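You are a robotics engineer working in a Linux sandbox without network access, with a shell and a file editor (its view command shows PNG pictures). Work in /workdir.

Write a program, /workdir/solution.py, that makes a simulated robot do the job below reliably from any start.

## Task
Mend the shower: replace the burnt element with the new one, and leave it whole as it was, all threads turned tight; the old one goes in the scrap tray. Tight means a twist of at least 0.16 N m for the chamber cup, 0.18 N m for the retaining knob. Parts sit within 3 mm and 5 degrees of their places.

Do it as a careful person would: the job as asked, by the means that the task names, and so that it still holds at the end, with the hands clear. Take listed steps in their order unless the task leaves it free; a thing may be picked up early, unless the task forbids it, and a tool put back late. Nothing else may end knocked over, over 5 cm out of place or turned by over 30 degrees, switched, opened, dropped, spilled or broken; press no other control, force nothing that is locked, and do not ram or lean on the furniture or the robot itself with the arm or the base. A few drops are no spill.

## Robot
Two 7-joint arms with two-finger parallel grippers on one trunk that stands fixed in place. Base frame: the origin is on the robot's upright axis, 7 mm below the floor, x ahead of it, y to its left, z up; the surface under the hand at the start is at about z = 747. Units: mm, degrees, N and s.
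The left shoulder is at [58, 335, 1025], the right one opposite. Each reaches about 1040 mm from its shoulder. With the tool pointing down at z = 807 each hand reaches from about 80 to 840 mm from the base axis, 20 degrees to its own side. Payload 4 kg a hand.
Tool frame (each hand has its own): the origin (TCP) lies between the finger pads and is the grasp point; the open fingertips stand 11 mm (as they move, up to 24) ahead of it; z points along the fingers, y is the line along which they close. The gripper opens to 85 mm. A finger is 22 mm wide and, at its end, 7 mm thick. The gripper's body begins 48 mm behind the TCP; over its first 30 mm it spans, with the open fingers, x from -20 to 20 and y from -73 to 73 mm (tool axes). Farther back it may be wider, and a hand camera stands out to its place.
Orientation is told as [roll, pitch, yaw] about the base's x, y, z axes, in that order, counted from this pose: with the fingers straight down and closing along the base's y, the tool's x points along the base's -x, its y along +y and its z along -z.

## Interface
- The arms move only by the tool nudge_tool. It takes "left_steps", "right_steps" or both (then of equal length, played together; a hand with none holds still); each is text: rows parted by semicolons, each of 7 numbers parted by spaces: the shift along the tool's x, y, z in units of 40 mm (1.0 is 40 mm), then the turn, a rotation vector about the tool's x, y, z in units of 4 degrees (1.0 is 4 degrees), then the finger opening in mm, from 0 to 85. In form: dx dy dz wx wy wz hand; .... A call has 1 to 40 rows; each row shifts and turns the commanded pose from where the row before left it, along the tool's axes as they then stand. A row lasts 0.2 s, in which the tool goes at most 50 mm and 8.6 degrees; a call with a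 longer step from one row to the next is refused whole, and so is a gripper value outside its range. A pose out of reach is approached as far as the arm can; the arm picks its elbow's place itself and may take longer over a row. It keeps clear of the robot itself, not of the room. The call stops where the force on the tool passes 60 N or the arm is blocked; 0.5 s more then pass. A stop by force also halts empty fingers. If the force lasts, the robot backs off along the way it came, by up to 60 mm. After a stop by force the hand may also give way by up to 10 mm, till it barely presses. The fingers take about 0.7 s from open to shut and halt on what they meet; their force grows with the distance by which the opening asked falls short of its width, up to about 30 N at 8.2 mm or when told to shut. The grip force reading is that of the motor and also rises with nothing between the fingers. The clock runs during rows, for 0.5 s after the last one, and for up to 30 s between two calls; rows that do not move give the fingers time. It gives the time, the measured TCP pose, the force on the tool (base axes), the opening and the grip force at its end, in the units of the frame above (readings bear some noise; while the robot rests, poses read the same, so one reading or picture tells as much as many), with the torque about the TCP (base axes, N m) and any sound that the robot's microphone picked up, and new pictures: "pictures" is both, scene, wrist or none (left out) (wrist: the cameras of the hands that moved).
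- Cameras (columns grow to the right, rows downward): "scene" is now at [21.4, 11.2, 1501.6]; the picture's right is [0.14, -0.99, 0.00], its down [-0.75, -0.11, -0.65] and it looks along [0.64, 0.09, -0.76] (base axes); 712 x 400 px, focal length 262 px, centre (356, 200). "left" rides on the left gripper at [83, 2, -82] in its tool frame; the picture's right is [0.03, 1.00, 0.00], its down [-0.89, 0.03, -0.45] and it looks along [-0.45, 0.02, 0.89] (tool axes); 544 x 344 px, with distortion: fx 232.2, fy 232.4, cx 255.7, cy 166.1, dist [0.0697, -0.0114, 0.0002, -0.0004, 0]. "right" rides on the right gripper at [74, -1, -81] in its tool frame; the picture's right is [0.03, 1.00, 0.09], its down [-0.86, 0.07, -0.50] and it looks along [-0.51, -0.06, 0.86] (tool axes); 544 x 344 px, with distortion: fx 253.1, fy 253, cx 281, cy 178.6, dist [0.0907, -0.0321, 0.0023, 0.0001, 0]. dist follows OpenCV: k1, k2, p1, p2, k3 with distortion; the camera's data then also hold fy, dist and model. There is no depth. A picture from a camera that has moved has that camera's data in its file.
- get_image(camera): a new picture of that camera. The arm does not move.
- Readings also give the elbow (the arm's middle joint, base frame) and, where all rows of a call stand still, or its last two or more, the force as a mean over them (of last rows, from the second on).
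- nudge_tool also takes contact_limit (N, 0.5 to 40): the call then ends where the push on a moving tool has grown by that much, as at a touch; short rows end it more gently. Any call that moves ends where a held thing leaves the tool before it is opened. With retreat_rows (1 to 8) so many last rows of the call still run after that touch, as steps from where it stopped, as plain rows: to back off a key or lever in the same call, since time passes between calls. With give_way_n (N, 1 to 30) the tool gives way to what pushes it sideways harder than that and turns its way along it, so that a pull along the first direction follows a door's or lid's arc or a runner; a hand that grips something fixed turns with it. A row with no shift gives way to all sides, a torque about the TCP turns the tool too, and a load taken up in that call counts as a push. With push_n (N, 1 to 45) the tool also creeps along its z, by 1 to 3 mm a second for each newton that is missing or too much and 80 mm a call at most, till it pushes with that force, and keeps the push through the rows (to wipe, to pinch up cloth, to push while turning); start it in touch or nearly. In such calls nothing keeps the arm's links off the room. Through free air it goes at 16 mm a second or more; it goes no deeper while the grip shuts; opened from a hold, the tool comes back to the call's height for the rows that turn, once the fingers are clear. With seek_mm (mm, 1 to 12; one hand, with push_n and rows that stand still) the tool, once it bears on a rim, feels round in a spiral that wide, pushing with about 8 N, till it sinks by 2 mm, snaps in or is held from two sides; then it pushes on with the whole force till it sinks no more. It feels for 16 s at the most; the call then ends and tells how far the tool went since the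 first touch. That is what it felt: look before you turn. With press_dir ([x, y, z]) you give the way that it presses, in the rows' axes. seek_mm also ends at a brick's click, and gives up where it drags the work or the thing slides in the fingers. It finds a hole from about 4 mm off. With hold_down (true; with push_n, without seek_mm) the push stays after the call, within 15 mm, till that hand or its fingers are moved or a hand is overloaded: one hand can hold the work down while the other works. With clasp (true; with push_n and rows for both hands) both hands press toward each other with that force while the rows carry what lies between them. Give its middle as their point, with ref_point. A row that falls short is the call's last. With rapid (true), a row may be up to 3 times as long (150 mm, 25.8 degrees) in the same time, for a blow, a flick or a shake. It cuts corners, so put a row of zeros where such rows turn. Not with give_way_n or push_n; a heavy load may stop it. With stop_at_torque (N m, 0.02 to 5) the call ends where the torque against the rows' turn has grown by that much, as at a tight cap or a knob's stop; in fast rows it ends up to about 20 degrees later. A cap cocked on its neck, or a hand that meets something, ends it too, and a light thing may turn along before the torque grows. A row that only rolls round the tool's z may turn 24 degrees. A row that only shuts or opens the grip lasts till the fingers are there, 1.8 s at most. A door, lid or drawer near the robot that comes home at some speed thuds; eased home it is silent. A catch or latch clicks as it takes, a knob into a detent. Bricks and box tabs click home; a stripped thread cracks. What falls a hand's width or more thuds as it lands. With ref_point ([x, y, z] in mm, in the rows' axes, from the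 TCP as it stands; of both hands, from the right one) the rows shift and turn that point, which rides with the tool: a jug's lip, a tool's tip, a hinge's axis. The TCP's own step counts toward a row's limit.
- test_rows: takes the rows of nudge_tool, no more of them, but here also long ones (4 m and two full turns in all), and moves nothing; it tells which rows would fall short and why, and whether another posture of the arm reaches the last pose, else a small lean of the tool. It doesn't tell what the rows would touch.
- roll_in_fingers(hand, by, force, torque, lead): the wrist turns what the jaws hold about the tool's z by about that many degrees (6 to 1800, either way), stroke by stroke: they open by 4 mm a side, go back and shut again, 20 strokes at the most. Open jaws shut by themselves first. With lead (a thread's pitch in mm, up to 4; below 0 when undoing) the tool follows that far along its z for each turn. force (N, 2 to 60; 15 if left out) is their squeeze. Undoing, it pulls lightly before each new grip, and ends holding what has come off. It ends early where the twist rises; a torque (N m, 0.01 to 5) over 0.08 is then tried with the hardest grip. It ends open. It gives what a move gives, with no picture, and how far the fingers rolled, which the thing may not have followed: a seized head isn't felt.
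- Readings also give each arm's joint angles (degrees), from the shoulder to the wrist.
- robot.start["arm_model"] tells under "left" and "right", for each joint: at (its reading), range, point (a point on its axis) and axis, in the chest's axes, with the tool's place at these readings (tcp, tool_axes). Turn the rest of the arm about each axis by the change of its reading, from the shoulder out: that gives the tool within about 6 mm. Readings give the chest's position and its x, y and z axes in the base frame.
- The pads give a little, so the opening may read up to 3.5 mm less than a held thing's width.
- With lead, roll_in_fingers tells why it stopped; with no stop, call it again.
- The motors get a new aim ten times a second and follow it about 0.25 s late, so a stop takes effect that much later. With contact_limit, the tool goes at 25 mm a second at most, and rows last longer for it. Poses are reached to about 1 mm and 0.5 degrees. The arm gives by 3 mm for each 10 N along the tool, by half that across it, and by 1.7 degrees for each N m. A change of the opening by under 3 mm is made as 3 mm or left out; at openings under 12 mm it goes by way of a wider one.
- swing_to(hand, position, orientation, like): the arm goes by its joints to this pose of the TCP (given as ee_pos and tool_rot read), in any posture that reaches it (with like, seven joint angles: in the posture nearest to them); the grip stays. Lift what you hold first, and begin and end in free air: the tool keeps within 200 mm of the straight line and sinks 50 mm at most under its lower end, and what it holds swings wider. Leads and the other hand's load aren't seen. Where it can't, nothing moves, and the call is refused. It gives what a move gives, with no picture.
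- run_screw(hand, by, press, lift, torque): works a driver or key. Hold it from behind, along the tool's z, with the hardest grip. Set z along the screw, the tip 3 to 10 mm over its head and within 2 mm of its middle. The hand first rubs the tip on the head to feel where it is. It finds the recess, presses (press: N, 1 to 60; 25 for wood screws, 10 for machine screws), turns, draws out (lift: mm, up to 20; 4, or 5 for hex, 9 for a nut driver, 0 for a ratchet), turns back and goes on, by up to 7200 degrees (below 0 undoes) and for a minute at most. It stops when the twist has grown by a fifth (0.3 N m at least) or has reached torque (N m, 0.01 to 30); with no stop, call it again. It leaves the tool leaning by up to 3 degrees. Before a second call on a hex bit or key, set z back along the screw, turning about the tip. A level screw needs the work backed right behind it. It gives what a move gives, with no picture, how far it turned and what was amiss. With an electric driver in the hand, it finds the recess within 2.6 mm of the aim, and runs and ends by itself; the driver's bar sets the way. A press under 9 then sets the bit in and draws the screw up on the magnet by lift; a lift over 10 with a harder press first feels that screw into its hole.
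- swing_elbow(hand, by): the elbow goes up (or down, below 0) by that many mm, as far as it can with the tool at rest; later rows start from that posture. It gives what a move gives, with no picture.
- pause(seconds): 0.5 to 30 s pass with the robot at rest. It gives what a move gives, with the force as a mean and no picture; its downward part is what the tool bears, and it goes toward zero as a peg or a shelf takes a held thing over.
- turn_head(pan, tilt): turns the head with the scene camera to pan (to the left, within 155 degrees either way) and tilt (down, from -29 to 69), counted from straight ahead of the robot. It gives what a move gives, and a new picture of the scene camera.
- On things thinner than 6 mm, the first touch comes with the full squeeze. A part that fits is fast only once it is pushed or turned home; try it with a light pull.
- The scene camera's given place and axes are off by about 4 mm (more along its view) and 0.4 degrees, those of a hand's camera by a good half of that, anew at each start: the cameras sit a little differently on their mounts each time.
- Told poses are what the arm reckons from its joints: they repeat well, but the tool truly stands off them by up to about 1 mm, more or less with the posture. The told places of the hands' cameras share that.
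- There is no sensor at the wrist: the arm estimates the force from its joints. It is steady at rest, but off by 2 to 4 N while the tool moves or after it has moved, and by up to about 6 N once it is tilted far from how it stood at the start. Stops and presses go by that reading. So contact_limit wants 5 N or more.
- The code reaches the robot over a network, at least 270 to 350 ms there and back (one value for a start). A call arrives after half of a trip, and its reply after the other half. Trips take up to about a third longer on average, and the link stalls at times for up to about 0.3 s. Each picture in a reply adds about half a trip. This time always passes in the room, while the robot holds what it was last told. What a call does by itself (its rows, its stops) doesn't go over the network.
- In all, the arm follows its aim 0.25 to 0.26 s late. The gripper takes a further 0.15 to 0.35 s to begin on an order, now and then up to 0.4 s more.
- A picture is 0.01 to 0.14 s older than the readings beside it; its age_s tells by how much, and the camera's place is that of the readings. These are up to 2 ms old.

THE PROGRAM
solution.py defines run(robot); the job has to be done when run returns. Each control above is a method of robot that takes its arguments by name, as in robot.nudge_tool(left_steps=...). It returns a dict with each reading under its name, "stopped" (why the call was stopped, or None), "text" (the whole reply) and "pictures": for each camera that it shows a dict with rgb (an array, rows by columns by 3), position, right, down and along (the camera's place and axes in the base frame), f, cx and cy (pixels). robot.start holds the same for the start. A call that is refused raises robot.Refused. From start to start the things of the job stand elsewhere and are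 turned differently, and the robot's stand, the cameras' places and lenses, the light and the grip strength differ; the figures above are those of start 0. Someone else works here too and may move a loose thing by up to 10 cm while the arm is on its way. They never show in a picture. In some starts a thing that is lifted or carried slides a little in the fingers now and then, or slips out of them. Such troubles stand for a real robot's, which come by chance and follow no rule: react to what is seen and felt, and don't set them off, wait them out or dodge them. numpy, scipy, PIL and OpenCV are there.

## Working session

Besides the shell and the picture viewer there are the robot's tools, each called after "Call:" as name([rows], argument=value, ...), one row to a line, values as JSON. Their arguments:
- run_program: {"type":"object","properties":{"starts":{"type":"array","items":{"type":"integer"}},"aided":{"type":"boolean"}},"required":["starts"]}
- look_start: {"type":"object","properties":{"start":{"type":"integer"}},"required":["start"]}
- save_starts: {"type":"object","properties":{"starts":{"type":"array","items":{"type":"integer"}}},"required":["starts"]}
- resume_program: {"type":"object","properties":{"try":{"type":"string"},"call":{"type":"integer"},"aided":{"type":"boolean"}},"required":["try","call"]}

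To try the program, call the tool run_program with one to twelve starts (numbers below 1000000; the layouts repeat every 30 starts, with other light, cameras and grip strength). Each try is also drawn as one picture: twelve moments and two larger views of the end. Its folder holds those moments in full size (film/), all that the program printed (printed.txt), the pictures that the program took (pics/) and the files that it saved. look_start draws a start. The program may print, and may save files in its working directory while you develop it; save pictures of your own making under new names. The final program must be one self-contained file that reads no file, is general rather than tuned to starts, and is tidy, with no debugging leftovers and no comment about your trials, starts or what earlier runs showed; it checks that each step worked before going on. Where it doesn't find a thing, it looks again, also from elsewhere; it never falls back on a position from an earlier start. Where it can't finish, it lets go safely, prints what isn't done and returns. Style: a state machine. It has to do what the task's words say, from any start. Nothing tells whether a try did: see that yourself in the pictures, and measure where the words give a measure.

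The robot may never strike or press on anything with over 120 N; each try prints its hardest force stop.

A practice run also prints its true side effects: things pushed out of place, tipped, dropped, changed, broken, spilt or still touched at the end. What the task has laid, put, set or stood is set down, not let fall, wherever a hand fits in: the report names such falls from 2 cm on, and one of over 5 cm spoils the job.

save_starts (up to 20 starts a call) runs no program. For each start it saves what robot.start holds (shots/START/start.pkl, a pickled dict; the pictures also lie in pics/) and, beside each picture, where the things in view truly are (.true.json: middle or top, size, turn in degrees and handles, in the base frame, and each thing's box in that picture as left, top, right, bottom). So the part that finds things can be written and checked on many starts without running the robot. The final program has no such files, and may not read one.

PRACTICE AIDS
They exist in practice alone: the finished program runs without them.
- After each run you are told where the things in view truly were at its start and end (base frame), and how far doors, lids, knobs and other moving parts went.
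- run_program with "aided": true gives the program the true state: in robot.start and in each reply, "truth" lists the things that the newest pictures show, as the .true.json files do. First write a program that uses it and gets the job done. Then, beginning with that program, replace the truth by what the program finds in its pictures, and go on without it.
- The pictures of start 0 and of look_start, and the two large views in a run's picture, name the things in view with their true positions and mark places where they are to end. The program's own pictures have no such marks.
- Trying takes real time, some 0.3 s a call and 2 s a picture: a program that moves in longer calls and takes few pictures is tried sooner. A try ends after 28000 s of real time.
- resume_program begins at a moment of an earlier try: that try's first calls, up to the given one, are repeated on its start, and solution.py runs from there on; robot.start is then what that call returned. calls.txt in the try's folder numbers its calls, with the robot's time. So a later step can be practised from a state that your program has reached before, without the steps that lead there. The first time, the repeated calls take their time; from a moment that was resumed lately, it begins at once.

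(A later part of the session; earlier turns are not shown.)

```bash
cd /workdir && cat src/80_job.py
```

```text
# ---------------------------------------------------------------- the job

class Repair:
    """The state machine. Each state does one step, checks it, and returns the next state."""

    TRIES, PATIENCE = 8, 30     # setbacks put up with: of one state in a row, and in all
    HEAD_TURNS = ((0, 52), (12, 46), (-12, 58), (25, 52), (-25, 52))

    def __init__(self, robot):
        self.robot, self.bench = robot, Bench()
        self.parts = self.bench.parts
        self.hands = [Hand(robot, side, self.bench) for side in ("left", "right")]
        self.working = self.hands[0]
        self.state = self.look_around
        self.troubles = (Setback, robot.Refused, ValueError, cv2.error)     # the last two: an unusable picture
        self.setbacks, self.patience = Counter(), self.PATIENCE
        self.scale = 1.0
        self.first_frame = None     # where the shower's stand was found
        self.undone = {"scrap": "take the burnt element out and put it in the scrap tray",
                       "fit": "fit the new element", "close": "leave the shower closed and tight"}

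    def run(self):
        redo = {self.check_tray: self.scrap_burnt_element, self.check_new_element: self.fit_new_element,
                self.put_back_shower: self.check_shower}
        self.state = dbg_resume(self) or self.state  #dbg
        while self.state:
            dbg_state(self.state.__name__, self)  #dbg
            try:
                following = self.state()
                self.setbacks[self.state], self.state = 0, following
            except self.troubles as trouble:
                print(f"{self.state.__name__}: {trouble}")
                self.setbacks[self.state] += 1
                self.patience -= 1
                self.recover()
                given_up = self.setbacks[self.state] >= self.TRIES or not self.patience
                self.state = None if given_up else redo.get(self.state, self.state)
        print("Not done: " + "; ".join(self.undone.values()) if self.undone else "The shower is mended.")

    # ---- states

    def look_around(self):
        """Find the mat, the shower and the tray, and let each hand measure the shower."""
        tries = self.setbacks[self.look_around]
        for hand in self.hands:
            hand.swing_home()
        scene = self.scene(tries)
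        self.bench.see_mat(scene, ROUGH_HEIGHT)
        guesses = spot(scene, SHOWER, level_ground(ROUGH_HEIGHT))
        if not guesses:
            raise Setback("the shower is not in view")
        rough = Pose(guesses[0].p)
        self.map_bench(scene, rough, 0.0)
        for hand in self.hands:
            views = self.use(hand).survey()
        self.scale = np.mean([hand.scale for hand in self.hands])
        seen = fit([scene], SHOWER.scaled(self.scale), rough, 10, 0, reaches=(3, 2, 2)).pose
        rays = [unit(pose.out(Z * PLATE_SEAT) - scene.camera.p) for pose in (seen, hand.shower)]
        scene.camera = scene.camera.turned(turn_onto(*rays), scene.camera.p)
        self.bench.see_mat(scene, hand.shower.p[2])
        self.map_bench(scene, hand.shower, stand_direction(views, hand.shower, self.scale))
        self.first_frame = self.bench.frame
        return self.stand_new_element

    def stand_new_element(self):
        """Find the new element and stand it on its foot, ready to be taken."""
        if "new element" not in self.parts:
            away_from_tray = unit(self.bench.shower.p - self.bench.tray.pose.p)
            self.parts["new element"] = Part("new element", self.scale, self.bench.shower.shifted(away_from_tray * 200))
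            self.parts["new element"].lost = True
        self.stand_up(self.parts["new element"])
        return self.open_shower

    def open_shower(self):
        """Take off what is on top and put it aside, until the burnt element shows."""
        if self.stray():
            return self.clear_away
        hand, cup = self.nearest(self.bench.shower.p), self.parts.get("cup")
        top = self.see_shower(hand) or ("cup" if cup and cup.mounted else "burnt element")
        if top == "burnt element" and cup and self.parts["plate"].mounted:
            self.join_cover().lost = True
            return self.clear_away
        part = self.parts.get(top, self.stack()[0])
        part.mount(hand.shower)
        if top == "burnt element":
            return self.scrap_burnt_element
        hand.take_off(part)
        self.put_aside(hand)
        return self.open_shower

    def clear_away(self):
        """Find a part that has slipped, stand it up, and take it out of the way."""
        part = self.stray()
        if part:
            hand = self.stand_up(part)
            if self.stray() is part:
                hand.take(part)
                hand.draw_out()
                self.put_aside(hand)
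        return self.open_shower if "fit" in self.undone else self.close_shower

    def scrap_burnt_element(self):
        """Pull the burnt element and set it down in the tray."""
        hand, part = self.nearest(self.bench.tray.pose.p), self.parts["burnt element"]
        if self.see_shower(hand) == part.name and part.mounted:
            part.mount(hand.shower)
            hand.lift_off(part, hand.lean_for(part.grip_point + Z * 30))
        else:
            self.find(part, hand)
            if self.in_tray(part):
                return self.check_tray
            self.stand_up(part, hand)
            self.use(hand).take(part)
            hand.draw_out()
        self.see_tray(hand)
        tray = self.bench.tray
        floor = level(tray.pose.p) + Z * tray.floor
        poses = [Pose(floor, turn(Z * yaw)) for yaw in range(0, 360, 15)]

        def awkward(pose):
            wanted = pose.shifted(Z * 15) @ hand.held.inverse()
            tool = hand.leant(wanted)
            return (hand.room(tool) < 0, not hand.is_easy(tool), hand.room(tool, 30) < -20,
                    20 * angle_between(tool.axis, wanted.axis) + abs(hand.roll_of(tool)))

        hand.set_down(min(poses, key=awkward))
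        return self.check_tray

    def check_tray(self):
        """See that the burnt element is inside the tray."""
        hand, part = self.use(self.nearest(self.bench.tray.pose.p)), self.parts["burnt element"]
        view = self.see_tray(hand)
        poses = self.bench.spot(view, part, part.pose, lambda place: self.bench.tray.gap(place) < 0)
        if poses:
            part.pose = poses[0]
        else:
            self.find(part)
        if not self.in_tray(part):
            raise Setback("the burnt element is not in the tray")
        del self.undone["scrap"]
        return self.fit_new_element

    def fit_new_element(self):
        """Push the new element into the socket."""
        part = self.parts["new element"]
        if part.mounted and self.bench.snapped:
            return self.check_new_element
        self.see_shower(self.nearest(part.pose.p))
        hand = self.stand_up(part)
        if self.bench.off_axis(part) < OPEN_SHOWER.radius:
            hand.lift_off(part, hand.lean_for(part.grip_point + Z * 35))
            hand.put_aside()
            hand = self.stand_up(part)
        lean = hand.lean_for(hand.shower.out(Z * (part.seat + part.shape.height + 35)))
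        hand.take(part, lean)
        self.bench.sounds = ""
        hand.offer(0.0)
        hand.press(PUSH_HOME[0])
        dbg('pushed', 'over %.1f' % hand.over_seat(), self.bench.sounds)  #dbg
        part.mount(hand.shower)
        hand.let_go()
        return self.check_new_element

    def check_new_element(self):
        """It has to have snapped in, and to stand at its height."""
        hand, part = self.working, self.parts["new element"]
        top = part.pose.out(Z * part.shape.height)
        for force in PUSH_HOME[1:]:
            proud = hand.touch(top, None if self.bench.snapped else force) - top[2]
            if self.bench.snapped and abs(proud) < 4:
                self.undone.pop("fit", None)
                return self.close_shower
        raise Setback(f"the new element is not home, it stands {proud:.1f} mm proud")

    def close_shower(self):
        """Put back the last thing taken off, turn it tight, and feel that it sits at its height."""
        if self.stray():
            return self.clear_away
        missing = [part for part in self.stack() if not part.refitted]
        if not missing:
            return self.check_shower
        hand, part = self.nearest(self.bench.shower.p), missing[-1]
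        self.see_shower(hand)
        if part.mounted:
            hand.take_off(part)
            self.put_aside(hand)
            return self.close_shower
        if missing == self.stack() and not self.bench.snapped:
            return self.fit_new_element
        hand = self.stand_up(part, hand)
        hand.take(part)
        hand.offer(-ROLL if part.pitch else 0.0)
        hand.load = None
        part.mount(hand.shower)
        if part.pitch:
            twist = hand.screw_down(part)
            print(f"The {part.name} took a twist of {twist:.2f} N m.")
        hand.let_go()
        if part.pitch:
            top = part.pose.out(Z * part.shape.height)
            proud = hand.touch(top) - top[2]
            if not -5 < proud < 2.5:
                raise Setback(f"the {part.name} is tight {proud:.1f} mm off its seat")
        part.refitted = True
        return self.close_shower

    def check_shower(self):
        """See that the spray plate and the knob are on."""
        if self.see_shower(self.nearest(self.bench.shower.p)) != "knob":
            raise Setback("the shower does not look whole")
        self.undone.pop("close", None)
        return self.put_back_shower

    def put_back_shower(self):
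        """If the shower has been shoved along the mat, carry it back."""
        if self.shower_astray():
            self.undone["back"] = "put the shower back in its place"
            self.working.carry_shower(self.stack()[0], self.first_frame)
            if self.see_shower(self.working) != "knob" or self.shower_astray():
                raise Setback("the shower is not back in its place")
        self.undone.pop("back", None)
        return self.withdraw

    def withdraw(self):
        for hand in self.hands:
            hand.go_home()
        return None

    # ---- helpers

    def nearest(self, point):
        return min(self.hands, key=lambda hand: length(point - hand.shoulder))

    def use(self, hand):
        """The hand, once the other one is out of its way."""
        for other in self.hands:
            if other is not hand:
                other.go_home()
        self.working = hand
        return hand

    def hand_for(self, point, preferred=None):
        """The preferred hand if the point is well within its reach, else the nearest one."""
        if preferred and preferred.is_easy(preferred.stance(point)) and not preferred.lean_for(point + Z * 120):
            return self.use(preferred)
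        return self.use(self.nearest(point))

    def find(self, part, preferred=None):
        """Measure the part where it is expected, or else search all round. Returns the hand over it."""
        hand = self.hand_for(part.pose.p, preferred)
        if not part.lost and hand.measure(part, part.pose):
            return hand
        if self.bench.off_axis(part) < 30 and hand.find_on_seat(part):
            return hand
        part.lost, mistaken = True, []
        lookouts = self.bench.lookouts(wide=self.setbacks[self.state] % 3 == 2)
        for point in sorted(lookouts, key=lambda point: length(point - part.pose.p)):
            view = self.hand_for(point, preferred).look_over(point, 200)
            for _ in range(3):
                guesses = self.bench.spot(view, part, None, lambda place: all(
                    length(level(place - wrong)) > 30 for wrong in mistaken))
                if not guesses:
                    break
                if self.hand_for(guesses[0].p, preferred).measure(part, guesses[0]):
                    return self.working
                mistaken.append(guesses[0].out(Z * part.shape.height / 2))
        raise Setback(f"the {part.name} is nowhere to be seen")

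    def stand_up(self, part, preferred=None):
        """Find the part and leave it standing upright. Returns the hand over it."""
        tries = self.setbacks[self.state]
        hand = preferred if tries < 3 else self.hands[tries % 2]
        for _ in range(5):
            hand = self.find(part, hand)
            if part.upright:
                return hand
            hand.turn_up(part, (12, 2) if tries % 3 == 2 else (6, 2))
        raise Setback(f"the {part.name} won't stand up")

    def scene(self, tries=0):
        pan, tilt = self.HEAD_TURNS[tries % len(self.HEAD_TURNS)]
        return View(self.robot.turn_head(pan=pan, tilt=tilt)["pictures"]["scene"])

    def map_bench(self, scene, shower, direction):
        self.bench.set_shower(shower, self.scale, direction)
        self.bench.see_leaflet(scene)
        if not self.bench.see_tray(scene):
            raise Setback("the scrap tray is not in view")
        for name in ("burnt element", "cup", "plate", "knob"):
            self.parts[name] = Part(name, self.scale, shower)
            self.parts[name].mount(shower)
        dbg('bench', shower.p, direction, 'mat', self.bench.mat.pose.p, self.bench.mat.half, 'leaflet gap %.0f' % self.bench.leaflet.gap(shower.p), self.bench.leaflet.half, truth('clamped shower body'))  #dbg

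    def see_shower(self, hand):
        """What the hand sees on top of the shower. If that has been moved, the map follows it."""
        before = hand.shower.p
        top = self.use(hand).see_shower()
        shift = hand.shower.p - before
        if length(shift) > 3:
            for other in self.hands:
                if other is not hand:
                    other.shower = other.shower.shifted(shift)
            for part in self.parts.values():
                if part.mounted:
                    part.mount(hand.shower)
            view = hand.look_over(hand.shower.out(Z * PLATE_SEAT), 180)
            self.bench.set_shower(hand.shower, self.scale, stand_direction([view], hand.shower, self.scale))
            dbg('moved', shift, bearing(self.bench.stand[0].pose.R[:, 0]), truth('clamped shower body'))  #dbg
        return top

    def see_tray(self, hand):
        """Look at the tray from close by, as it may have been moved. Returns the view."""
        for tries in range(3):
            view = hand.look_over(self.bench.tray.pose.p, 130)
            if self.bench.see_tray(view):
                return view
            hand.go_home()
            self.bench.see_tray(self.scene(tries))
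        raise Setback("the scrap tray is not in view")

    def stack(self):
        """The parts that close the shower, from the top down."""
        return [self.parts[name] for name in ("cover", "knob", "plate", "cup") if name in self.parts]

    def stray(self):
        """A part that is off the shower but not safely put aside, or None."""
        return next((part for part in self.stack()
                     if not part.mounted and (part.lost or self.bench.off_axis(part) < 150)), None)

    def shower_astray(self):
        moved = self.first_frame.inverse() @ self.bench.frame
        return length(moved.p) > 25 or length(turn_vector(moved.R)) > 20

    def in_tray(self, part):
        return self.bench.tray.gap(part.middle) < -12

    def cover_pose(self):
        return self.parts["knob"].pose @ Pose(Z * (CUP_SEAT - KNOB_SEAT) * self.scale)

    def put_aside(self, hand):
        """Undoing the knob may undo the cup's thread instead; then the spray holes hang under the knob."""
        if hand.load.name == "knob":
            found = fit([hand.look()], COVER.scaled(self.scale), self.cover_pose(), (2, 2, 6), 2,
                        reaches=(14, 8, 4, 2, 2))
            dbg('came along', found.holes, found.pose.p - self.cover_pose().p)  #dbg
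            if found.holes > FEW_HOLES:
                hand.hold(self.join_cover())
        hand.put_aside()

    def join_cover(self):
        self.parts["cover"] = Part("cover", self.scale, self.cover_pose())
        for name in ("cup", "plate", "knob"):
            del self.parts[name]
        return self.parts["cover"]

    def recover(self):
        """After a setback: set down what is held, open the fingers and take the hand out of the way."""
        hand = self.working
        steps = [hand.put_aside] if hand.load else []
        if self.parts:
            steps += [hand.let_go, hand.go_home, hand.swing_home]
        for step in steps:
            try:
                step()
            except self.troubles as trouble:
                print(f"freeing the {hand.side} hand: {trouble}")


def run(robot):
    robot = DevRobot(robot)  #dbg
    Repair(robot).run()
    dbg_end()  #dbg
```

```bash
cd /workdir && cat src/10_head.py src/50_bench.py; cat dev/hooks.py dev/off.py dev/x_drop.py dev/tma dev/sub.py
```

```text
"""Mend the electric shower: open it, swap the element, close it tight.

The parts are round. They are found by fitting their outlines to the pictures of the hands' cameras,
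and their heights are confirmed by touch. Repair, at the end of the file, is the state machine:

    look_around -> stand_new_element -> open_shower -> scrap_burnt_element -> check_tray
    -> fit_new_element -> check_new_element -> close_shower -> check_shower -> put_back_shower -> withdraw

clear_away steps in when a part of the cover has slipped out of the fingers.

Lengths are in mm, angles in degrees, all in the robot's base frame unless noted.
"""
from collections import Counter, namedtuple
from contextlib import suppress
from copy import copy
from itertools import chain, islice, product
from operator import itemgetter

import cv2
import numpy as np
from scipy.optimize import least_squares
from scipy.spatial.transform import Rotation


class Setback(Exception):
    """A step did not work out. The state machine recovers and tries it again."""


# ---------------------------------------------------------------- geometry

X, Y, Z = np.eye(3)
TOOL_DOWN = np.diag([-1.0, 1.0, -1.0])


def unit(v):
    return v / np.maximum(np.linalg.norm(v, axis=-1, keepdims=True), 1e-9)


def length(v):
    return float(np.linalg.norm(v))


def level(v):
    """The horizontal part of a vector."""
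    return np.asarray(v, float) * [1, 1, 0]


def uphill(normal):
    """The steepest way up in the plane with this normal."""
    return unit(Z - normal * normal[2])


def turn(vector):
    """The rotation matrix of a rotation vector."""
    return Rotation.from_rotvec(np.array(vector, float), degrees=True).as_matrix()


def turn_vector(matrix):
    return Rotation.from_matrix(matrix).as_rotvec(degrees=True)


def angle_between(a, b):
    return float(np.degrees(np.arctan2(length(np.cross(a, b)), a @ b)))


def turn_onto(a, b):
    """The shortest rotation that takes direction a to direction b."""
    about = np.cross(a, b)
    if length(about) < 1e-9:
        about = np.cross(a, X if abs(a[0]) < 0.9 else Y)
    return turn(unit(about) * angle_between(a, b))


def bearing(v):
    return float(np.degrees(np.arctan2(v[1], v[0])))


def heading(degrees):
    return turn(Z * degrees) @ X


def wrap(degrees):
    return (degrees + 180) % 360 - 180


def circle(count):
    """So many points round the unit circle."""
    angles = np.linspace(0, 2 * np.pi, count, endpoint=False)
    return np.c_[np.cos(angles), np.sin(angles), np.zeros(count)]


def grid(*axes):
    """All combinations of the given values, one to a row."""
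    return np.stack(np.meshgrid(*axes), -1).reshape(-1, len(axes)).astype(float)


class Pose:
    """A place p and the axes R of a frame."""

    def __init__(self, p, R=None):
        self.p = np.array(p, float)
        self.R = np.eye(3) if R is None else np.array(R, float)

    @property
    def axis(self):
        return self.R[:, 2]

    @property
    def leaning(self):
        """Whether the axis is neither plumb nor level."""
        return 0.2 < abs(self.axis[2]) < 0.99

    def __matmul__(self, other):
        return Pose(self.out(other.p), self.R @ other.R)

    def inverse(self):
        return Pose(-self.p @ self.R, self.R.T)

    def out(self, points):
        return np.asarray(points, float) @ self.R.T + self.p

    def into(self, points):
        return (np.asarray(points, float) - self.p) @ self.R

    def shifted(self, by):
        return Pose(self.p + by, self.R)

    def rolled(self, degrees):
        return Pose(self.p, self.R @ turn(Z * degrees))

    def turned(self, rotation, about):
        return Pose(about + rotation @ (self.p - about), rotation @ self.R)

    def toward(self, other, share):
        return Pose(self.p + (other.p - self.p) * share,
                    self.R @ turn(turn_vector(self.R.T @ other.R) * share))


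# ---------------------------------------------------------------- the bench

ROUGH_HEIGHT = 750.0    # of the work surface, good for the first look only
MAT_THICKNESS = 11.0
TRAY_HALF, TRAY_RIM, TRAY_FLOOR = (50.0, 63.0), 21.0, 4.0
LEAFLET_HEIGHT = 280.0


class Block:
    """An upright prism on a rectangle grown by corner; hollow down to its floor, if it has one."""

    WALL = 5.0

    def __init__(self, pose, half, top, corner=0.0, floor=None):
        self.pose, self.half, self.top, self.corner = pose, np.array(half), top, corner
        self.floor = top if floor is None else floor

    def gap(self, points):
        """The level distance from its side, below 0 inside."""
        beyond = np.abs(self.pose.into(points)[..., :2]) - self.half
        return np.linalg.norm(np.maximum(beyond, 0), axis=-1) + np.minimum(beyond.max(-1), 0) - self.corner

    def heights(self, points, margin):
        gap = self.gap(points)
        return np.where(gap > margin, -np.inf, np.where(gap < -self.WALL - margin, self.floor, self.top))


def part_blocks(part):
    rise, run = abs(part.pose.axis[2]), length(level(part.pose.axis))
    for ring in part.shape.rings:
        middle, half = part.pose.out(Z * (ring.low + ring.high) / 2), (ring.high - ring.low) / 2
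        yield Block(Pose(middle), (0, 0), middle[2] + half * rise + ring.radius * run,
                    np.hypot(ring.radius, half * run))


class Bench:
    """What stands where on the work surface, as a map of heights."""

    def __init__(self):
        self.mat = self.tray = self.leaflet = self.shower = None
        self.frame = None       # at the shower's foot, with x toward the post of its stand
        self.stand, self.bowl = [], []
        self.parts = {}
        self.shunned = []       # blocks round the spots where something could not be set down
        self.sounds = ""

    @property
    def snapped(self):
        """Whether an element was last heard to snap in rather than to pop out."""
        return self.sounds.rfind("snap") > self.sounds.rfind("pop")

    def see_mat(self, scene, height):
        plan = floor_plan(scene, height)
        teal = (scene.redness < -0.2) & (scene.blueness > 0.05) & (np.linalg.norm(level(plan), axis=2) < 1200)
        teal &= scene.brightness > np.median(np.append(scene.brightness[teal], 0)) - 0.35
        self.mat = Block(*patch(scene, teal, height), height)
        if self.mat.half.min() < 120:
            raise Setback("the work mat is not in view")
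        scene.rgb[self.mat.gap(plan) > 120] = 0
        scene.balance(scene.brightest(self.mat.gap(plan) < 0))

    def see_tray(self, view):
        """Take the tray's place from the view, if that shows all of it."""
        rim = self.mat.top + TRAY_RIM
        near = self.mat.gap(floor_plan(view, rim)) < 120
        patches = [patch(view, near & (view.redness > red), rim - 3) for red in (0.45, 0.55, 0.7, 0.85)]
        pose, half = min(patches, key=lambda found: length(np.sort(found[1]) - TRAY_HALF))
        whole = length(np.sort(half) - TRAY_HALF) < 13
        dbg('tray', pose.p, half, whole, truth('scrap tray'))  #dbg
        if whole:
            self.tray = Block(pose, half, rim, floor=self.mat.top + TRAY_FLOOR)
        return whole

    def see_leaflet(self, scene):
        plan = floor_plan(scene, self.mat.top)
        paper = ((scene.match("white") > 0.2) & (self.mat.gap(plan) < 0)).astype(np.uint8)
        shower = scene.project(self.shower.out(SHOWER.rims() * [1.3, 1.3, 1.1]))
        cv2.fillConvexPoly(paper, cv2.convexHull(shower.astype(np.int32)), 0)
        paper = cv2.morphologyEx(paper, cv2.MORPH_CLOSE, np.ones((3, 9)))
        self.leaflet = Block(*patch(scene, paper, self.mat.top), self.mat.top + LEAFLET_HEIGHT, 8)

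    def set_shower(self, shower, scale, direction):
        self.shower, foot = shower, shower.p[2]
        self.frame = frame = Pose(shower.p, turn(Z * direction))
        self.stand = [Block(frame @ Pose(X * 17.5 * scale), np.array([88, 75]) * scale, foot + 11 * scale),
                      Block(frame @ Pose(X * 85 * scale), np.array([28, 22]) * scale, foot + 80 * scale)]
        self.bowl = [Block(frame, (0, 0), foot + 78 * scale, 63 * scale, floor=foot + 62 * scale),
                     Block(frame, (0, 0), foot + 73 * scale, 21 * scale)]

    def off_axis(self, part):
        """How far the part is from the shower's axis."""
        return length(level(part.middle - self.shower.p))

    def things(self, without=None):
        """The blocks of everything but the mat and the given part."""
        parts = [part for part in self.parts.values() if not (part.lost or without and part.name == without.name)]
        return [self.tray, self.leaflet, *self.stand, *self.bowl, *chain(*map(part_blocks, parts))]

    def heights(self, points, margin=0.0, without=None):
        """The height of the highest thing within the margin round each point."""
        tops = [block.heights(points, margin) for block in [self.mat] + self.things(without)]
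        return np.maximum(np.max(tops, axis=0), self.mat.top - MAT_THICKNESS)

    def spot(self, view, part, last=None, wanted=lambda point: True):
        """The poses at which the view may show the part resting on the bench, the likeliest first."""
        others = [other for other in self.parts.values() if other is not part and not other.lost
                  and (part.name == "new element" or not other.mounted)]
        taken = [self.leaflet, *(block for other in others for block in part_blocks(other))]
        blocks = [block for block in [self.mat] + self.things(part) if block is not self.leaflet]
        blocks.sort(key=lambda block: -block.floor)

        def ground(view, pixel, over):
            ray = view.rays(pixel)[0]
            for block in blocks + [None]:
                floor = block.floor if block else self.mat.top - MAT_THICKNESS
                point = view.camera.p + ray * (floor + over - view.camera.p[2]) / min(ray[2], -0.01)
                if not block or block.gap(point) < 0:
                    return point

        def possible(point):
            return (wanted(point) and length(point - self.shower.p) < 520 and self.mat.gap(point) < 300
                    and all(block.gap(point) > 0 for block in taken))

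        return spot(view, part.shape, ground, last, possible, attitudes(part.shape))

    def lookouts(self, wide):
        """Places from over which the hands' cameras see all round the shower."""
        ahead, across = ((-210, -80, 50), (-330, -110, 110, 330)) if wide else ((-150, -20, 120), (-190, 0, 190))
        return list(self.shower.p + grid(ahead, across, [0]))

    def free_spots(self, part, shoulder):
        """Bare, level places for the part in easy reach of the shoulder, the best first."""
        steps = np.arange(-280, 281, 20)
        spots = self.shower.p + grid(steps, steps, [0])
        radius = max(part.shape.radius, part.shape.height / 2)
        from_shower = np.linalg.norm(spots - self.shower.p, axis=1)
        from_shoulder = np.linalg.norm(level(spots - shoulder), axis=1)
        edge = self.mat.gap(spots)
        room = np.min([block.gap(spots) for block in self.things(part) + self.shunned], axis=0) - radius
        bare = ((np.abs(edge) > radius + 20) & (edge < 150) & (room > 40) & (self.leaflet.gap(spots) > 150)
                & (from_shower > 170) & (from_shower < 280) & (np.abs(from_shoulder - 540) < 140))
        cost = 0.3 * from_shower + 0.5 * np.abs(from_shoulder - 550) - np.minimum(room, 70) + 40 * (edge > 0)
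        spots[:, 2] = self.mat.top - MAT_THICKNESS * (edge > 0)
        return spots[bare][np.argsort(cost[bare])]




# ---- dev hooks
import pickle as _pickle, time as _time, builtins as _b
np.set_printoptions(precision=2, suppress=True, linewidth=250)
_S = dict(t=0.0, n=0, truth={}, log=None, notes=[])
_NAMES = {'knob': 'retaining knob', 'plate': 'spray plate', 'cup': 'chamber cup', 'cover': 'retaining knob'}
def dbg(*a):
    if _S['log'] is None: _S['log'] = open('log.txt', 'w')
    _b.print('[%d %.0f]' % (_S['n'], _S['t']), *a, file=_S['log'], flush=True)
def print(*a, **k):
    dbg('PRINT', *a); _b.print(*a, **k)
def truth(name):
    t = _S['truth'].get(_NAMES.get(name, name))
    if not t: return ''
    return 'T:%s yaw %s tilt %s z %s size %s' % (t.get('centre', t.get('top')), t.get('yaw'), t.get('tilt'), t.get('foot_top_z'), t['size'][0])
def truth_in(hand, part):
    t = _S['truth'].get(_NAMES.get(part.name, part.name))
    if not t: return 'T:none'
    mid = part.pose.out(Z * ((part.handle.low + part.handle.high) / 2 if part.name == 'cover' else part.shape.height / 2))
    return 'T: off(tool) %s tilt %s/%.0f' % ((np.array(t['centre']) - mid) @ hand.pose.R, t['tilt'], angle_between(part.pose.axis, Z))
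def dbg_state(name, job):
    dbg('STATE', name)
    if job.robot._f:
        class P(_pickle.Pickler):
            def persistent_id(s, o):
                if o is job.robot: return 'robot'
                if isinstance(o, type) and globals().get(o.__name__) is o: return o.__name__
                if isinstance(o, View): return 'none'
        with open('state_%d.pkl' % _S['n'], 'wb') as f: P(f).dump((name, {k: v for k, v in job.__dict__.items() if k not in ('setbacks', 'state')}))
def dbg_end(): dbg('END'); _b.print('t=%.0f calls=%d' % (_S['t'], _S['n']))
class DevRobot:
    def __init__(s, robot):
        s._r = robot; s.start = robot.start; s.Refused = robot.Refused
        s._f = None if 'replay' in type(robot).__dict__ else open('rec.pkl', 'wb')
        s._save('start', {}, robot.start)
    def _save(s, name, kw, res):
        if not s._f: return
        r = dict(res); r['text'] = ''; kw = {}
        if not res.get('pictures'): r.pop('truth', None)
        r['pictures'] = {c: {**p, 'rgb': None} for c, p in (res.get('pictures') or {}).items()}
        _pickle.dump((name, kw, r), s._f); s._f.flush()
    def __getattr__(s, name):
        def call(**kw):
            res = getattr(s._r, name)(**kw)
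            _S['n'] += 1; _S['t'] = res.get('time_s', _S['t'])
            s._save(name, kw, res)
            if res.get('pictures') and 'truth' in res: _S['truth'] = {t['name']: t for t in res['truth']}
            h = kw.get('hand') or ('left' if 'left_steps' in kw else 'right' if 'right_steps' in kw else None)
            if h:
                rows = kw.get(h + '_steps', '').split(';')
                opt = {k: v for k, v in kw.items() if not k.endswith('_steps') and k not in ('hand', 'like', 'position', 'orientation')}
                extra = [l[:150] for l in res['text'].split('\n') if not l.startswith(('left_', 'right_', 'time_s', 'chest', 'head', 'stopped')) and 'joints allow' not in l]
                st = res['stopped'] or ''
                st = 'CONTACT' if 'as much as was asked' in st else 'TORQUE' if 'torque grew' in st else st
                dbg('  .', name[:5], h[0], len(rows), opt or '', 'p', res[h + '_ee_pos'], 'r', res[h + '_tool_rot'], 'F', res[h + '_ft_force'], 'Tz', res[h + '_ft_torque'][2], 'w', res[h + '_gripper_width'], res[h + '_finger_force'], 'j', [round(j) for j in res[h + '_joint angles']], st, *extra)
            else: dbg('  .', name, kw)
            return res
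        return call

_RESUME = None
def dbg_resume(job):
    if not _RESUME: return None
    import base64, io
    class U(_pickle.Unpickler):
        def persistent_load(s, n): return job.robot if n == 'robot' else None if n == 'none' else globals()[n]
    name, d = U(io.BytesIO(base64.b64decode(_RESUME))).load()
    for old, new in zip(job.hands, d['hands']): new.__dict__.update({k: v for k, v in old.__dict__.items() if k not in new.__dict__})
    if 'aside' in d:
        aside = d.pop('aside'); d['undone'] = dict(list(job.undone.items())[-len(d['undone']):])
        d['bench'].sounds = 'snap' if 'fit' not in d['undone'] else ''
        for n, p in d['parts'].items(): p.refitted = bool(aside) and p not in aside
    job.__dict__.update(d)
    return getattr(job, name)

def dbg_hold(h):
    h.look(); dbg('hold', h.load.name, truth_in(h, h.load))
#    dbg('pull', np.array(F), h.heard)

def dbg_yaw(h):
    h.look(); dbg('yaws', [(_S['truth'].get(n) or {}).get('yaw') for n in ('retaining knob', 'spray plate', 'chamber cup', 'clamped shower body')], [(_S['truth'].get(n) or {}).get('foot_top_z') for n in ('retaining knob', 'chamber cup')])
import pickle, glob, time, sys, os
os.chdir('/workdir')
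for f in sorted(glob.glob('src/[0-9]*.py')):
    exec(compile(open(f).read(), f, 'exec'))
exec(open('dev/hooks.py').read()); _S['log'] = open(os.devnull, 'w')
np.set_printoptions(precision=2, suppress=True, linewidth=200)
def tool_of(st, h):
    return Pose(st[h + '_ee_pos'], Rotation.from_euler('xyz', st[h + '_tool_rot'], degrees=True).as_matrix() @ TOOL_DOWN)
def load(f, fix=None, white=None):
    P = pickle.load(open(f, 'rb')); st = P['state']
    T = {t['name']: t for t in (P['truth'] or [])}
    if 'dist' not in P: v = View(P); v.T = T; return v
    h = min(('left', 'right'), key=lambda h: length(P['position'] - st[h + '_ee_pos']))
    v = View(P, fix, tool_of(st, h), st[h + '_gripper_width'], white); v.T = T
    return v
def draw(view, shape, pose, k=3, pad=25):
    L = outline(view, shape, pose)
    im = cv2.resize(np.clip(view.rgb, 0, 255).astype(np.uint8)[..., ::-1], None, fx=k, fy=k, interpolation=cv2.INTER_CUBIC)
    for u in L.pixels: cv2.circle(im, tuple(((u + .5) * k - .5).round().astype(int)), 1, (0, 0, 255), -1)
    if len(L.pixels) == 0: return im
    lo = np.maximum((L.pixels.min(0) - pad) * k, 0).astype(int); hi = ((L.pixels.max(0) + pad) * k).astype(int)
    return im[lo[1]:hi[1], lo[0]:hi[0]]
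def sheet(ims, cols, out='pics/m.png', size=None):
    if size: ims = [cv2.resize(i, None, fx=size / max(i.shape[:2]), fy=size / max(i.shape[:2]), interpolation=cv2.INTER_AREA) for i in ims]
    H = max(i.shape[0] for i in ims); W = max(i.shape[1] for i in ims)
    M = np.zeros(((len(ims) + cols - 1) // cols * H, cols * W, 3), np.uint8)
    for i, im in enumerate(ims): M[i // cols * H:i // cols * H + im.shape[0], i % cols * W:i % cols * W + im.shape[1]] = im
    cv2.imwrite(out, M)

_play = Arm.play
_D = dict(rng=None, n=0)
def _dplay(self, poses, **options):
    if _D['rng'] is None: _D['rng'] = np.random.default_rng(int(abs(self.robot.start['left_ee_pos'][0] * 1000 + self.robot.start['right_ee_pos'][1] * 10)))
    rng = _D['rng']
    if self.load and (not options or 'contact_limit' in options) and len(poses) > 9 and _D['n'] < 3 and rng.random() < 0.45 * {'cover': .6, 'plate': .5, 'cup': .5, 'knob': .3, 'burnt element': .4}.get(self.load.name, .2):
        _D['n'] += 1
        k = rng.integers(1, min(len(poses), 8 if options and poses[-1].p[2] < poses[0].p[2] else 35)); rows, last = [], self.aim
        for i, pose in enumerate((poses[:k + 2] + [poses[min(k + 1, len(poses) - 1)]] * 3)[:40]):
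            step, last = last.inverse() @ pose, pose
            rows.append(' '.join('%.5f' % x for x in [*step.p / 40, *turn_vector(step.R) / 4, 0 if i < k - 2 else min(85, self.width + 10)]))
        self.robot.nudge_tool(**{self.side + '_steps': '; '.join(rows)})
        reply = dict(self.robot.nudge_tool(**{self.side + '_steps': '0 0 0 0 0 0 0'}))
        reply['stopped'] = 'the held thing left the tool'
        dbg('PRINT forced: drop', self.load.name, 'at', (last @ self.held).p - self.shower.p)
        return self.note(reply)
    return _play(self, poses, **options)
Arm.play = _dplay
def dbg_yaw(h): pass
def dbg_hold(h): pass
#!/bin/bash
export OMP_NUM_THREADS=1 OPENBLAS_NUM_THREADS=1
N=${3:-'cup,knob,plate,cover,new element,burnt element'}
(timeout 560 python3 dev/tm.py "runs/$1" "$N" 1 > /tmp/a.txt 2>&1 & timeout 560 python3 dev/tm.py "runs/$2" "$N" 1 > /tmp/b.txt 2>&1; wait); tail -n 30 /tmp/a.txt; tail -n 30 /tmp/b.txt
def sub(f,a,b):
    s=open(f).read(); assert s.count(a)==1,(f,a,s.count(a)); open(f,'w').write(s.replace(a,b))
def cut(f, a, b, new):
    s=open(f).read(); i=s.index(a); j=s.index(b, i); open(f,'w').write(s[:i]+new+s[j:])
A='src/60_arm.py'; S='src/70_skills.py'; J='src/80_job.py'; B='src/50_bench.py'; P='src/20_shapes.py'; V='src/30_vision.py'; F='src/40_finding.py'; H='dev/hooks.py'
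```

```bash
cd /workdir && cat dev/tm.py dev/mont.py dev/replay.py dev/l; ls runs/045_start235 | head -30; ls runs/045_start235/pics | tr '\n' ' ' | cut -c1-1500; cat runs/045_start235/pics/225_left.json; ls runs/046_start235 | tr '\n' ' '; ls runs | tr '\n' ' ' | cut -c1-6000 | tail -c 2500
```

```text
# offline test of Hand.measure on recorded view pairs
exec(open('/workdir/dev/replay.py').read())
import re
RN={v:k for k,v in TN.items()}; RN['cover']='chamber cup'
def cases(pattern, names):
    for d in sorted(glob.glob(pattern)):
        want={}
        for l in open(d+'/log.txt'):
            m=re.match(r'\[(\d+) \d+\] measure ([a-z ]+) \[',l)
            if m and m[2] in names: want[int(m[1])]=m[2]
        if not want: continue
        prev=None; seen=Counter()
        try:
          for n,h,v,T,job in views_of(d):
            if n in want and RN[want[n]] in T:
                t=T[RN[want[n]]]; key=(want[n],tuple(np.round(np.array(t['centre'])/8)))
                seen[key]+=1
                if seen[key]<=2: yield d,n,want[n],h,[prev,v],t,job
            prev=v
        except Exception as e: print(d, 'unreadable', repr(e)[:80])
class Out(Exception): pass
def trial(name,h,views,t,job,off):
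    part=job['parts'].get(name) or Part(name,job['scale'],Pose(np.zeros(3)))
    it=iter(views)
    def look_from(*a):
        try: return next(it)
        except StopIteration: raise Out()
    h.look_from=look_from
    got=[]
    def cred(views, part, found): got.append(found); return Hand.is_credible(h, views, part, found)
    h.is_credible=cred
    guess=Pose(np.array(t['centre'])+[off[0],off[1],-part.shape.height/2])
    try: ok=h.measure(part,guess)
    except Out: ok=False
    FITS.clear()
    if not got: return False, None, np.ones(3)*99, 0, 0
    f=got[-1]
    return ok, f, f.pose.out(Z*part.shape.height/2)-t['centre'], angle_between((part.pose if ok else f.pose).axis,Z), mean_likeness(views,part.shape,f.pose)
if __name__=='__main__':
    N=0; T=0; S={}
    for d,n,name,h,views,t,job in cases(sys.argv[1], sys.argv[2].split(',')):
        for off in ((12,-15),(1,-1))[:int(sys.argv[3])]:
            t0=time.time(); ok,f,err,tilt,al=trial(name,h,views,t,job,off); N+=1; T+=time.time()-t0
            if f: S.setdefault(name,[]).append(f.support)
            if not ok or abs(err).max()>4.5 or abs(tilt-t['tilt'])>8:
                print(d[5:],n,name,'%d sup %.2f like %.2f err %s tilt %.0f/%d'%(ok,f.support if f else 0,al,err.round(1),tilt,t['tilt']), flush=True)
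    print(N,'cases %.1f s each'%(T/N), {k:(len(v),np.percentile(v,[0,10,50])) for k,v in S.items()})
import sys,pickle,cv2,numpy as np
# usage: mont.py out cols scale files...
out,cols,sc=sys.argv[1],int(sys.argv[2]),float(sys.argv[3])
ims=[]
for f in sys.argv[4:]:
    crop=None
    if '@' in f: f,c=f.split('@'); crop=[int(x) for x in c.split(',')]
    im=pickle.load(open(f,'rb'))['rgb'][...,::-1] if f.endswith('pkl') else cv2.imread(f)
    if crop: im=im[crop[1]:crop[3],crop[0]:crop[2]]
    im=cv2.resize(np.ascontiguousarray(im),None,fx=sc,fy=sc,interpolation=cv2.INTER_CUBIC if sc>=1 else cv2.INTER_AREA)
    cv2.putText(im,'/'.join(f.split('/')[-2:]),(5,14),0,0.45,(0,255,255),1)
    ims.append(im)
H=max(i.shape[0] for i in ims);W=max(i.shape[1] for i in ims)
rows=(len(ims)+cols-1)//cols
M=np.zeros((rows*H,cols*W,3),np.uint8)
for i,im in enumerate(ims): M[i//cols*H:i//cols*H+im.shape[0],i%cols*W:i%cols*W+im.shape[1]]=im
cv2.imwrite(out,M)
# exec this, then: job = replay('runs/xxx', upto=N)  -> runs current src against recorded replies until call N is done
exec(open('/workdir/dev/off.py').read())
def records(d):
    f = open(d + '/rec.pkl', 'rb'); out = []
    while True:
        try: out.append(pickle.load(f))
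        except EOFError: break
    fs = iter(sorted((f for f in glob.glob(d + '/pics/*.png') if '/000_' not in f), key=lambda f: int(os.path.basename(f).split('_')[0])))
    for i, (n, k, r) in enumerate(out):
        for c, p in r['pictures'].items(): p['rgb'] = next(fs) if i else d + '/pics/000_%s.png' % c
    return out
def decoded(r):
    r = dict(r); r['pictures'] = {c: {**p, 'rgb': cv2.imread(p['rgb'])[..., ::-1]} for c, p in r['pictures'].items()}; return r
class Stop(BaseException): pass
class Fake:
    replay = True
    class Refused(Exception): pass
    def __init__(s, d, upto):
        s.rec = records(d); s.start = decoded(s.rec[0][2]); s.i = 0; s.upto = min(upto, len(s.rec) - 1)
    def __getattr__(s, name):
        def call(**kw):
            s.i += 1
            if s.i > s.upto or s.rec[s.i][0] != name: raise Stop('stop at %d' % s.i)
            return decoded(s.rec[s.i][2])
        return call
FITS = []
_fit = fit
def fit(views, shape, pose, *a, **k):
    r = _fit(views, shape, pose, *a, **k); FITS.append((_S['n'], list(views), shape, pose, r)); return r
def replay(d, upto=10**9, log=False):
    _S['n'] = 0; FITS.clear()
    _S['log'] = open('/tmp/replay.log', 'w')
    job = Repair(DevRobot(Fake(d, upto)))
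    try: job.run()
    except Stop as e: print(e)
    return job
def show_fits(lo, hi, cols=5, size=360):
    ims = []
    for n, views, shape, pose, r in FITS:
        if lo <= n <= hi:
            for v in views:
                im = np.ascontiguousarray(draw(v, shape.scaled(r.scale), r.pose))
                im = cv2.resize(im, None, fx=size / max(im.shape[:2]), fy=size / max(im.shape[:2]), interpolation=cv2.INTER_AREA)
                cv2.putText(im, '%d sup %.2f' % (n, r.support), (4, 14), 0, 0.5, (0, 255, 255), 1); ims.append(im)
    sheet(ims, cols)
def state(f):
    class U(pickle.Unpickler):
        def persistent_load(s, n): return None if n in ('robot', 'none') else globals()[n]
    s = U(open(f, 'rb')).load(); b = s[1]['bench']
    if not hasattr(b, 'stand') and b.shower is not None: b.set_shower(b.shower, s[1]['scale'], bearing(b.body[0].pose.R[:, 0]))
    for p in b.parts.values(): p.__dict__.setdefault('lost', False)
    return s
def states(d): return sorted((int(f.split('_')[-1][:-4]), f) for f in glob.glob(d + '/state_*.pkl'))
def views_of(d):
    """(call, hand, view, truth dict, job state) for hand pictures after the survey"""
    S = [(n, state(f)) for n, f in states(d)]; S = [(n, s[1]) for n, s in S if s[0] != 'look_around']
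    r = {}
    for n, (name, k, new) in enumerate(records(d)):
        r = {**r, **new}
        if name != 'get_image' or not S or n <= S[0][0]: continue
        job = [s for m, s in S if m < n][-1]
        side = list(r['pictures'])[0]; h = [h for h in job['hands'] if h.side == side][0]
        v = View(decoded(r)['pictures'][side], h.fix, tool_of(r, side), r[side + '_gripper_width'], h.white)
        yield n, h, v, {t['name']: t for t in r.get('truth', [])}, job
TN = {'retaining knob': 'knob', 'spray plate': 'plate', 'chamber cup': 'cup', 'new element': 'new element', 'burnt element': 'burnt element'}
#!/bin/bash
# dev/l RUN [from to]: log without calls, or with calls in a range
f=$(ls -d /workdir/runs/$1*| tail -1)/log.txt
if [ -z "$2" ]; then grep -v -e '\]   \. ' -e ' track ' -e '\] guess' $f | cut -c1-250; else awk -v a=$2 -v b=$3 '{n=substr($1,2)+0; if(n>=a&&n<=b)print}' $f | cut -c1-250; fi
calls.txt
film
film.png
pics
printed.txt
solution.py
000_left.json 000_left.png 000_right.json 000_right.png 000_scene.json 000_scene.png 005_scene.json 005_scene.png 007_left.json 007_left.png 010_left.json 010_left.png 013_left.json 013_left.png 016_left.json 016_left.png 028_right.json 028_right.png 031_right.json 031_right.png 033_right.json 033_right.png 036_right.json 036_right.png 047_right.json 047_right.png 049_right.json 049_right.png 052_right.json 052_right.png 055_right.json 055_right.png 071_right.json 071_right.png 074_right.json 074_right.png 090_right.json 090_right.png 093_right.json 093_right.png 110_right.json 110_right.png 112_right.json 112_right.png 115_right.json 115_right.png 117_right.json 117_right.png 162_right.json 162_right.png 172_right.json 172_right.png 174_right.json 174_right.png 190_right.json 190_right.png 192_right.json 192_right.png 222_left.json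 222_left.png 225_left.json 225_left.png 227_left.json 227_left.png 243_right.json 243_right.png 245_right.json 245_right.png 250_left.json 250_left.png 252_left.json 252_left.png 259_left.json 259_left.png 269_left.json 269_left.png 272_right.json 272_right.png 274_right.json 274_right.png 276_right.json 276_right.png 279_right.json 279_right.png 305_right.json 305_right.png 307_right.json 307_right.png 310_left.json 310_left.png 313_left.json 313_left.png 340_right.json 340_right.png 342_right.json 342_right.png 345_right.json 345_right.png 347_right.json 347_right.png 349_right.json 349_right.png 351_right.json 351_right.png 353_right.json 353_r
{"position": [570.4, 121.5, 930.9], "right": [0.3235, -0.9458, 0.028], "down": [-0.845, -0.2754, 0.4586], "along": [-0.4259, -0.172, -0.8882], "f": 241.4, "cx": 263.0, "cy": 182.3, "fy": 241.8, "dist": [0.0845, -0.0354, -0.0, -0.0007, 0], "model": "radial", "age_s": 0.052}calls.txt film film.png log.txt pics printed.txt rec.pkl solution.py state_0.pkl state_134.pkl state_150.pkl state_180.pkl state_185.pkl state_203.pkl state_206.pkl state_232.pkl state_238.pkl state_32.pkl state_321.pkl state_344.pkl state_448.pkl state_452.pkl state_86.pkl 003_start0 004_start0 006_start0 007_start1 007_start10 007_start11 007_start2 007_start3 007_start30 007_start4 007_start5 007_start6 007_start7 007_start8 007_start9 008_start3 008_start4 008_start5 009_start4 010_start4 011_start4 012_start4 013_start4 014_start4 015_start31 015_start33 015_start34 015_start36 015_start37 015_start39 015_start48 015_start52 015_start56 015_start58 016_start0 017_start0 018_start0 018_start4 019_start1 019_start2 019_start4 019_start6 020_start1 021_start18 021_start26 021_start28 021_start3 021_start5 021_start7 021_start8 021_start9 022_start100 022_start101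 022_start102 022_start103 022_start104 022_start105 022_start106 022_start107 022_start109 022_start110 022_start118 022_start129 023_start101 023_start104 023_start106 023_start109 023_start110 023_start111 023_start112 023_start113 023_start114 023_start115 023_start118 023_start129 024_start129 025_start129 026_start129 027_start129 028_start129 029_start129 030_start129 031_start130 031_start131 031_start132 031_start133 031_start134 031_start135 031_start136 031_start137 031_start138 031_start139 032_start140 032_start141 032_start142 032_start143 032_start144 032_start145 032_start146 032_start147 032_start149 032_start161 033_start146 034_start146 035_start161 036_start180 036_start181 036_start182 036_start183 036_start184 036_start185 036_start186 036_start187 036_start188 036_start189 036_start190 036_start191 037_start192 037_start193 037_start194 037_start195 037_start196 037_start197 037_start198 037_start199 037_start200 037_start201 037_start202 037_start203 038_start198 039_start198 040_start198 041_start199 042_start199 043_start198 043_start204 043_start205 043_start206 043_start207 043_start208 043_start209 043_start210 043_start211 043_start212 043_start213 043_start214 044_start215 044_start216 044_start217 044_start218 044_start219 044_start220 044_start221 044_start222 044_start223 044_start224 044_start225 044_start226 045_start227 045_start228 045_start229 045_start230 045_start231 045_start232 045_start233 045_start234 045_start235 045_start236 045_start237 045_start238 046_start235 
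```

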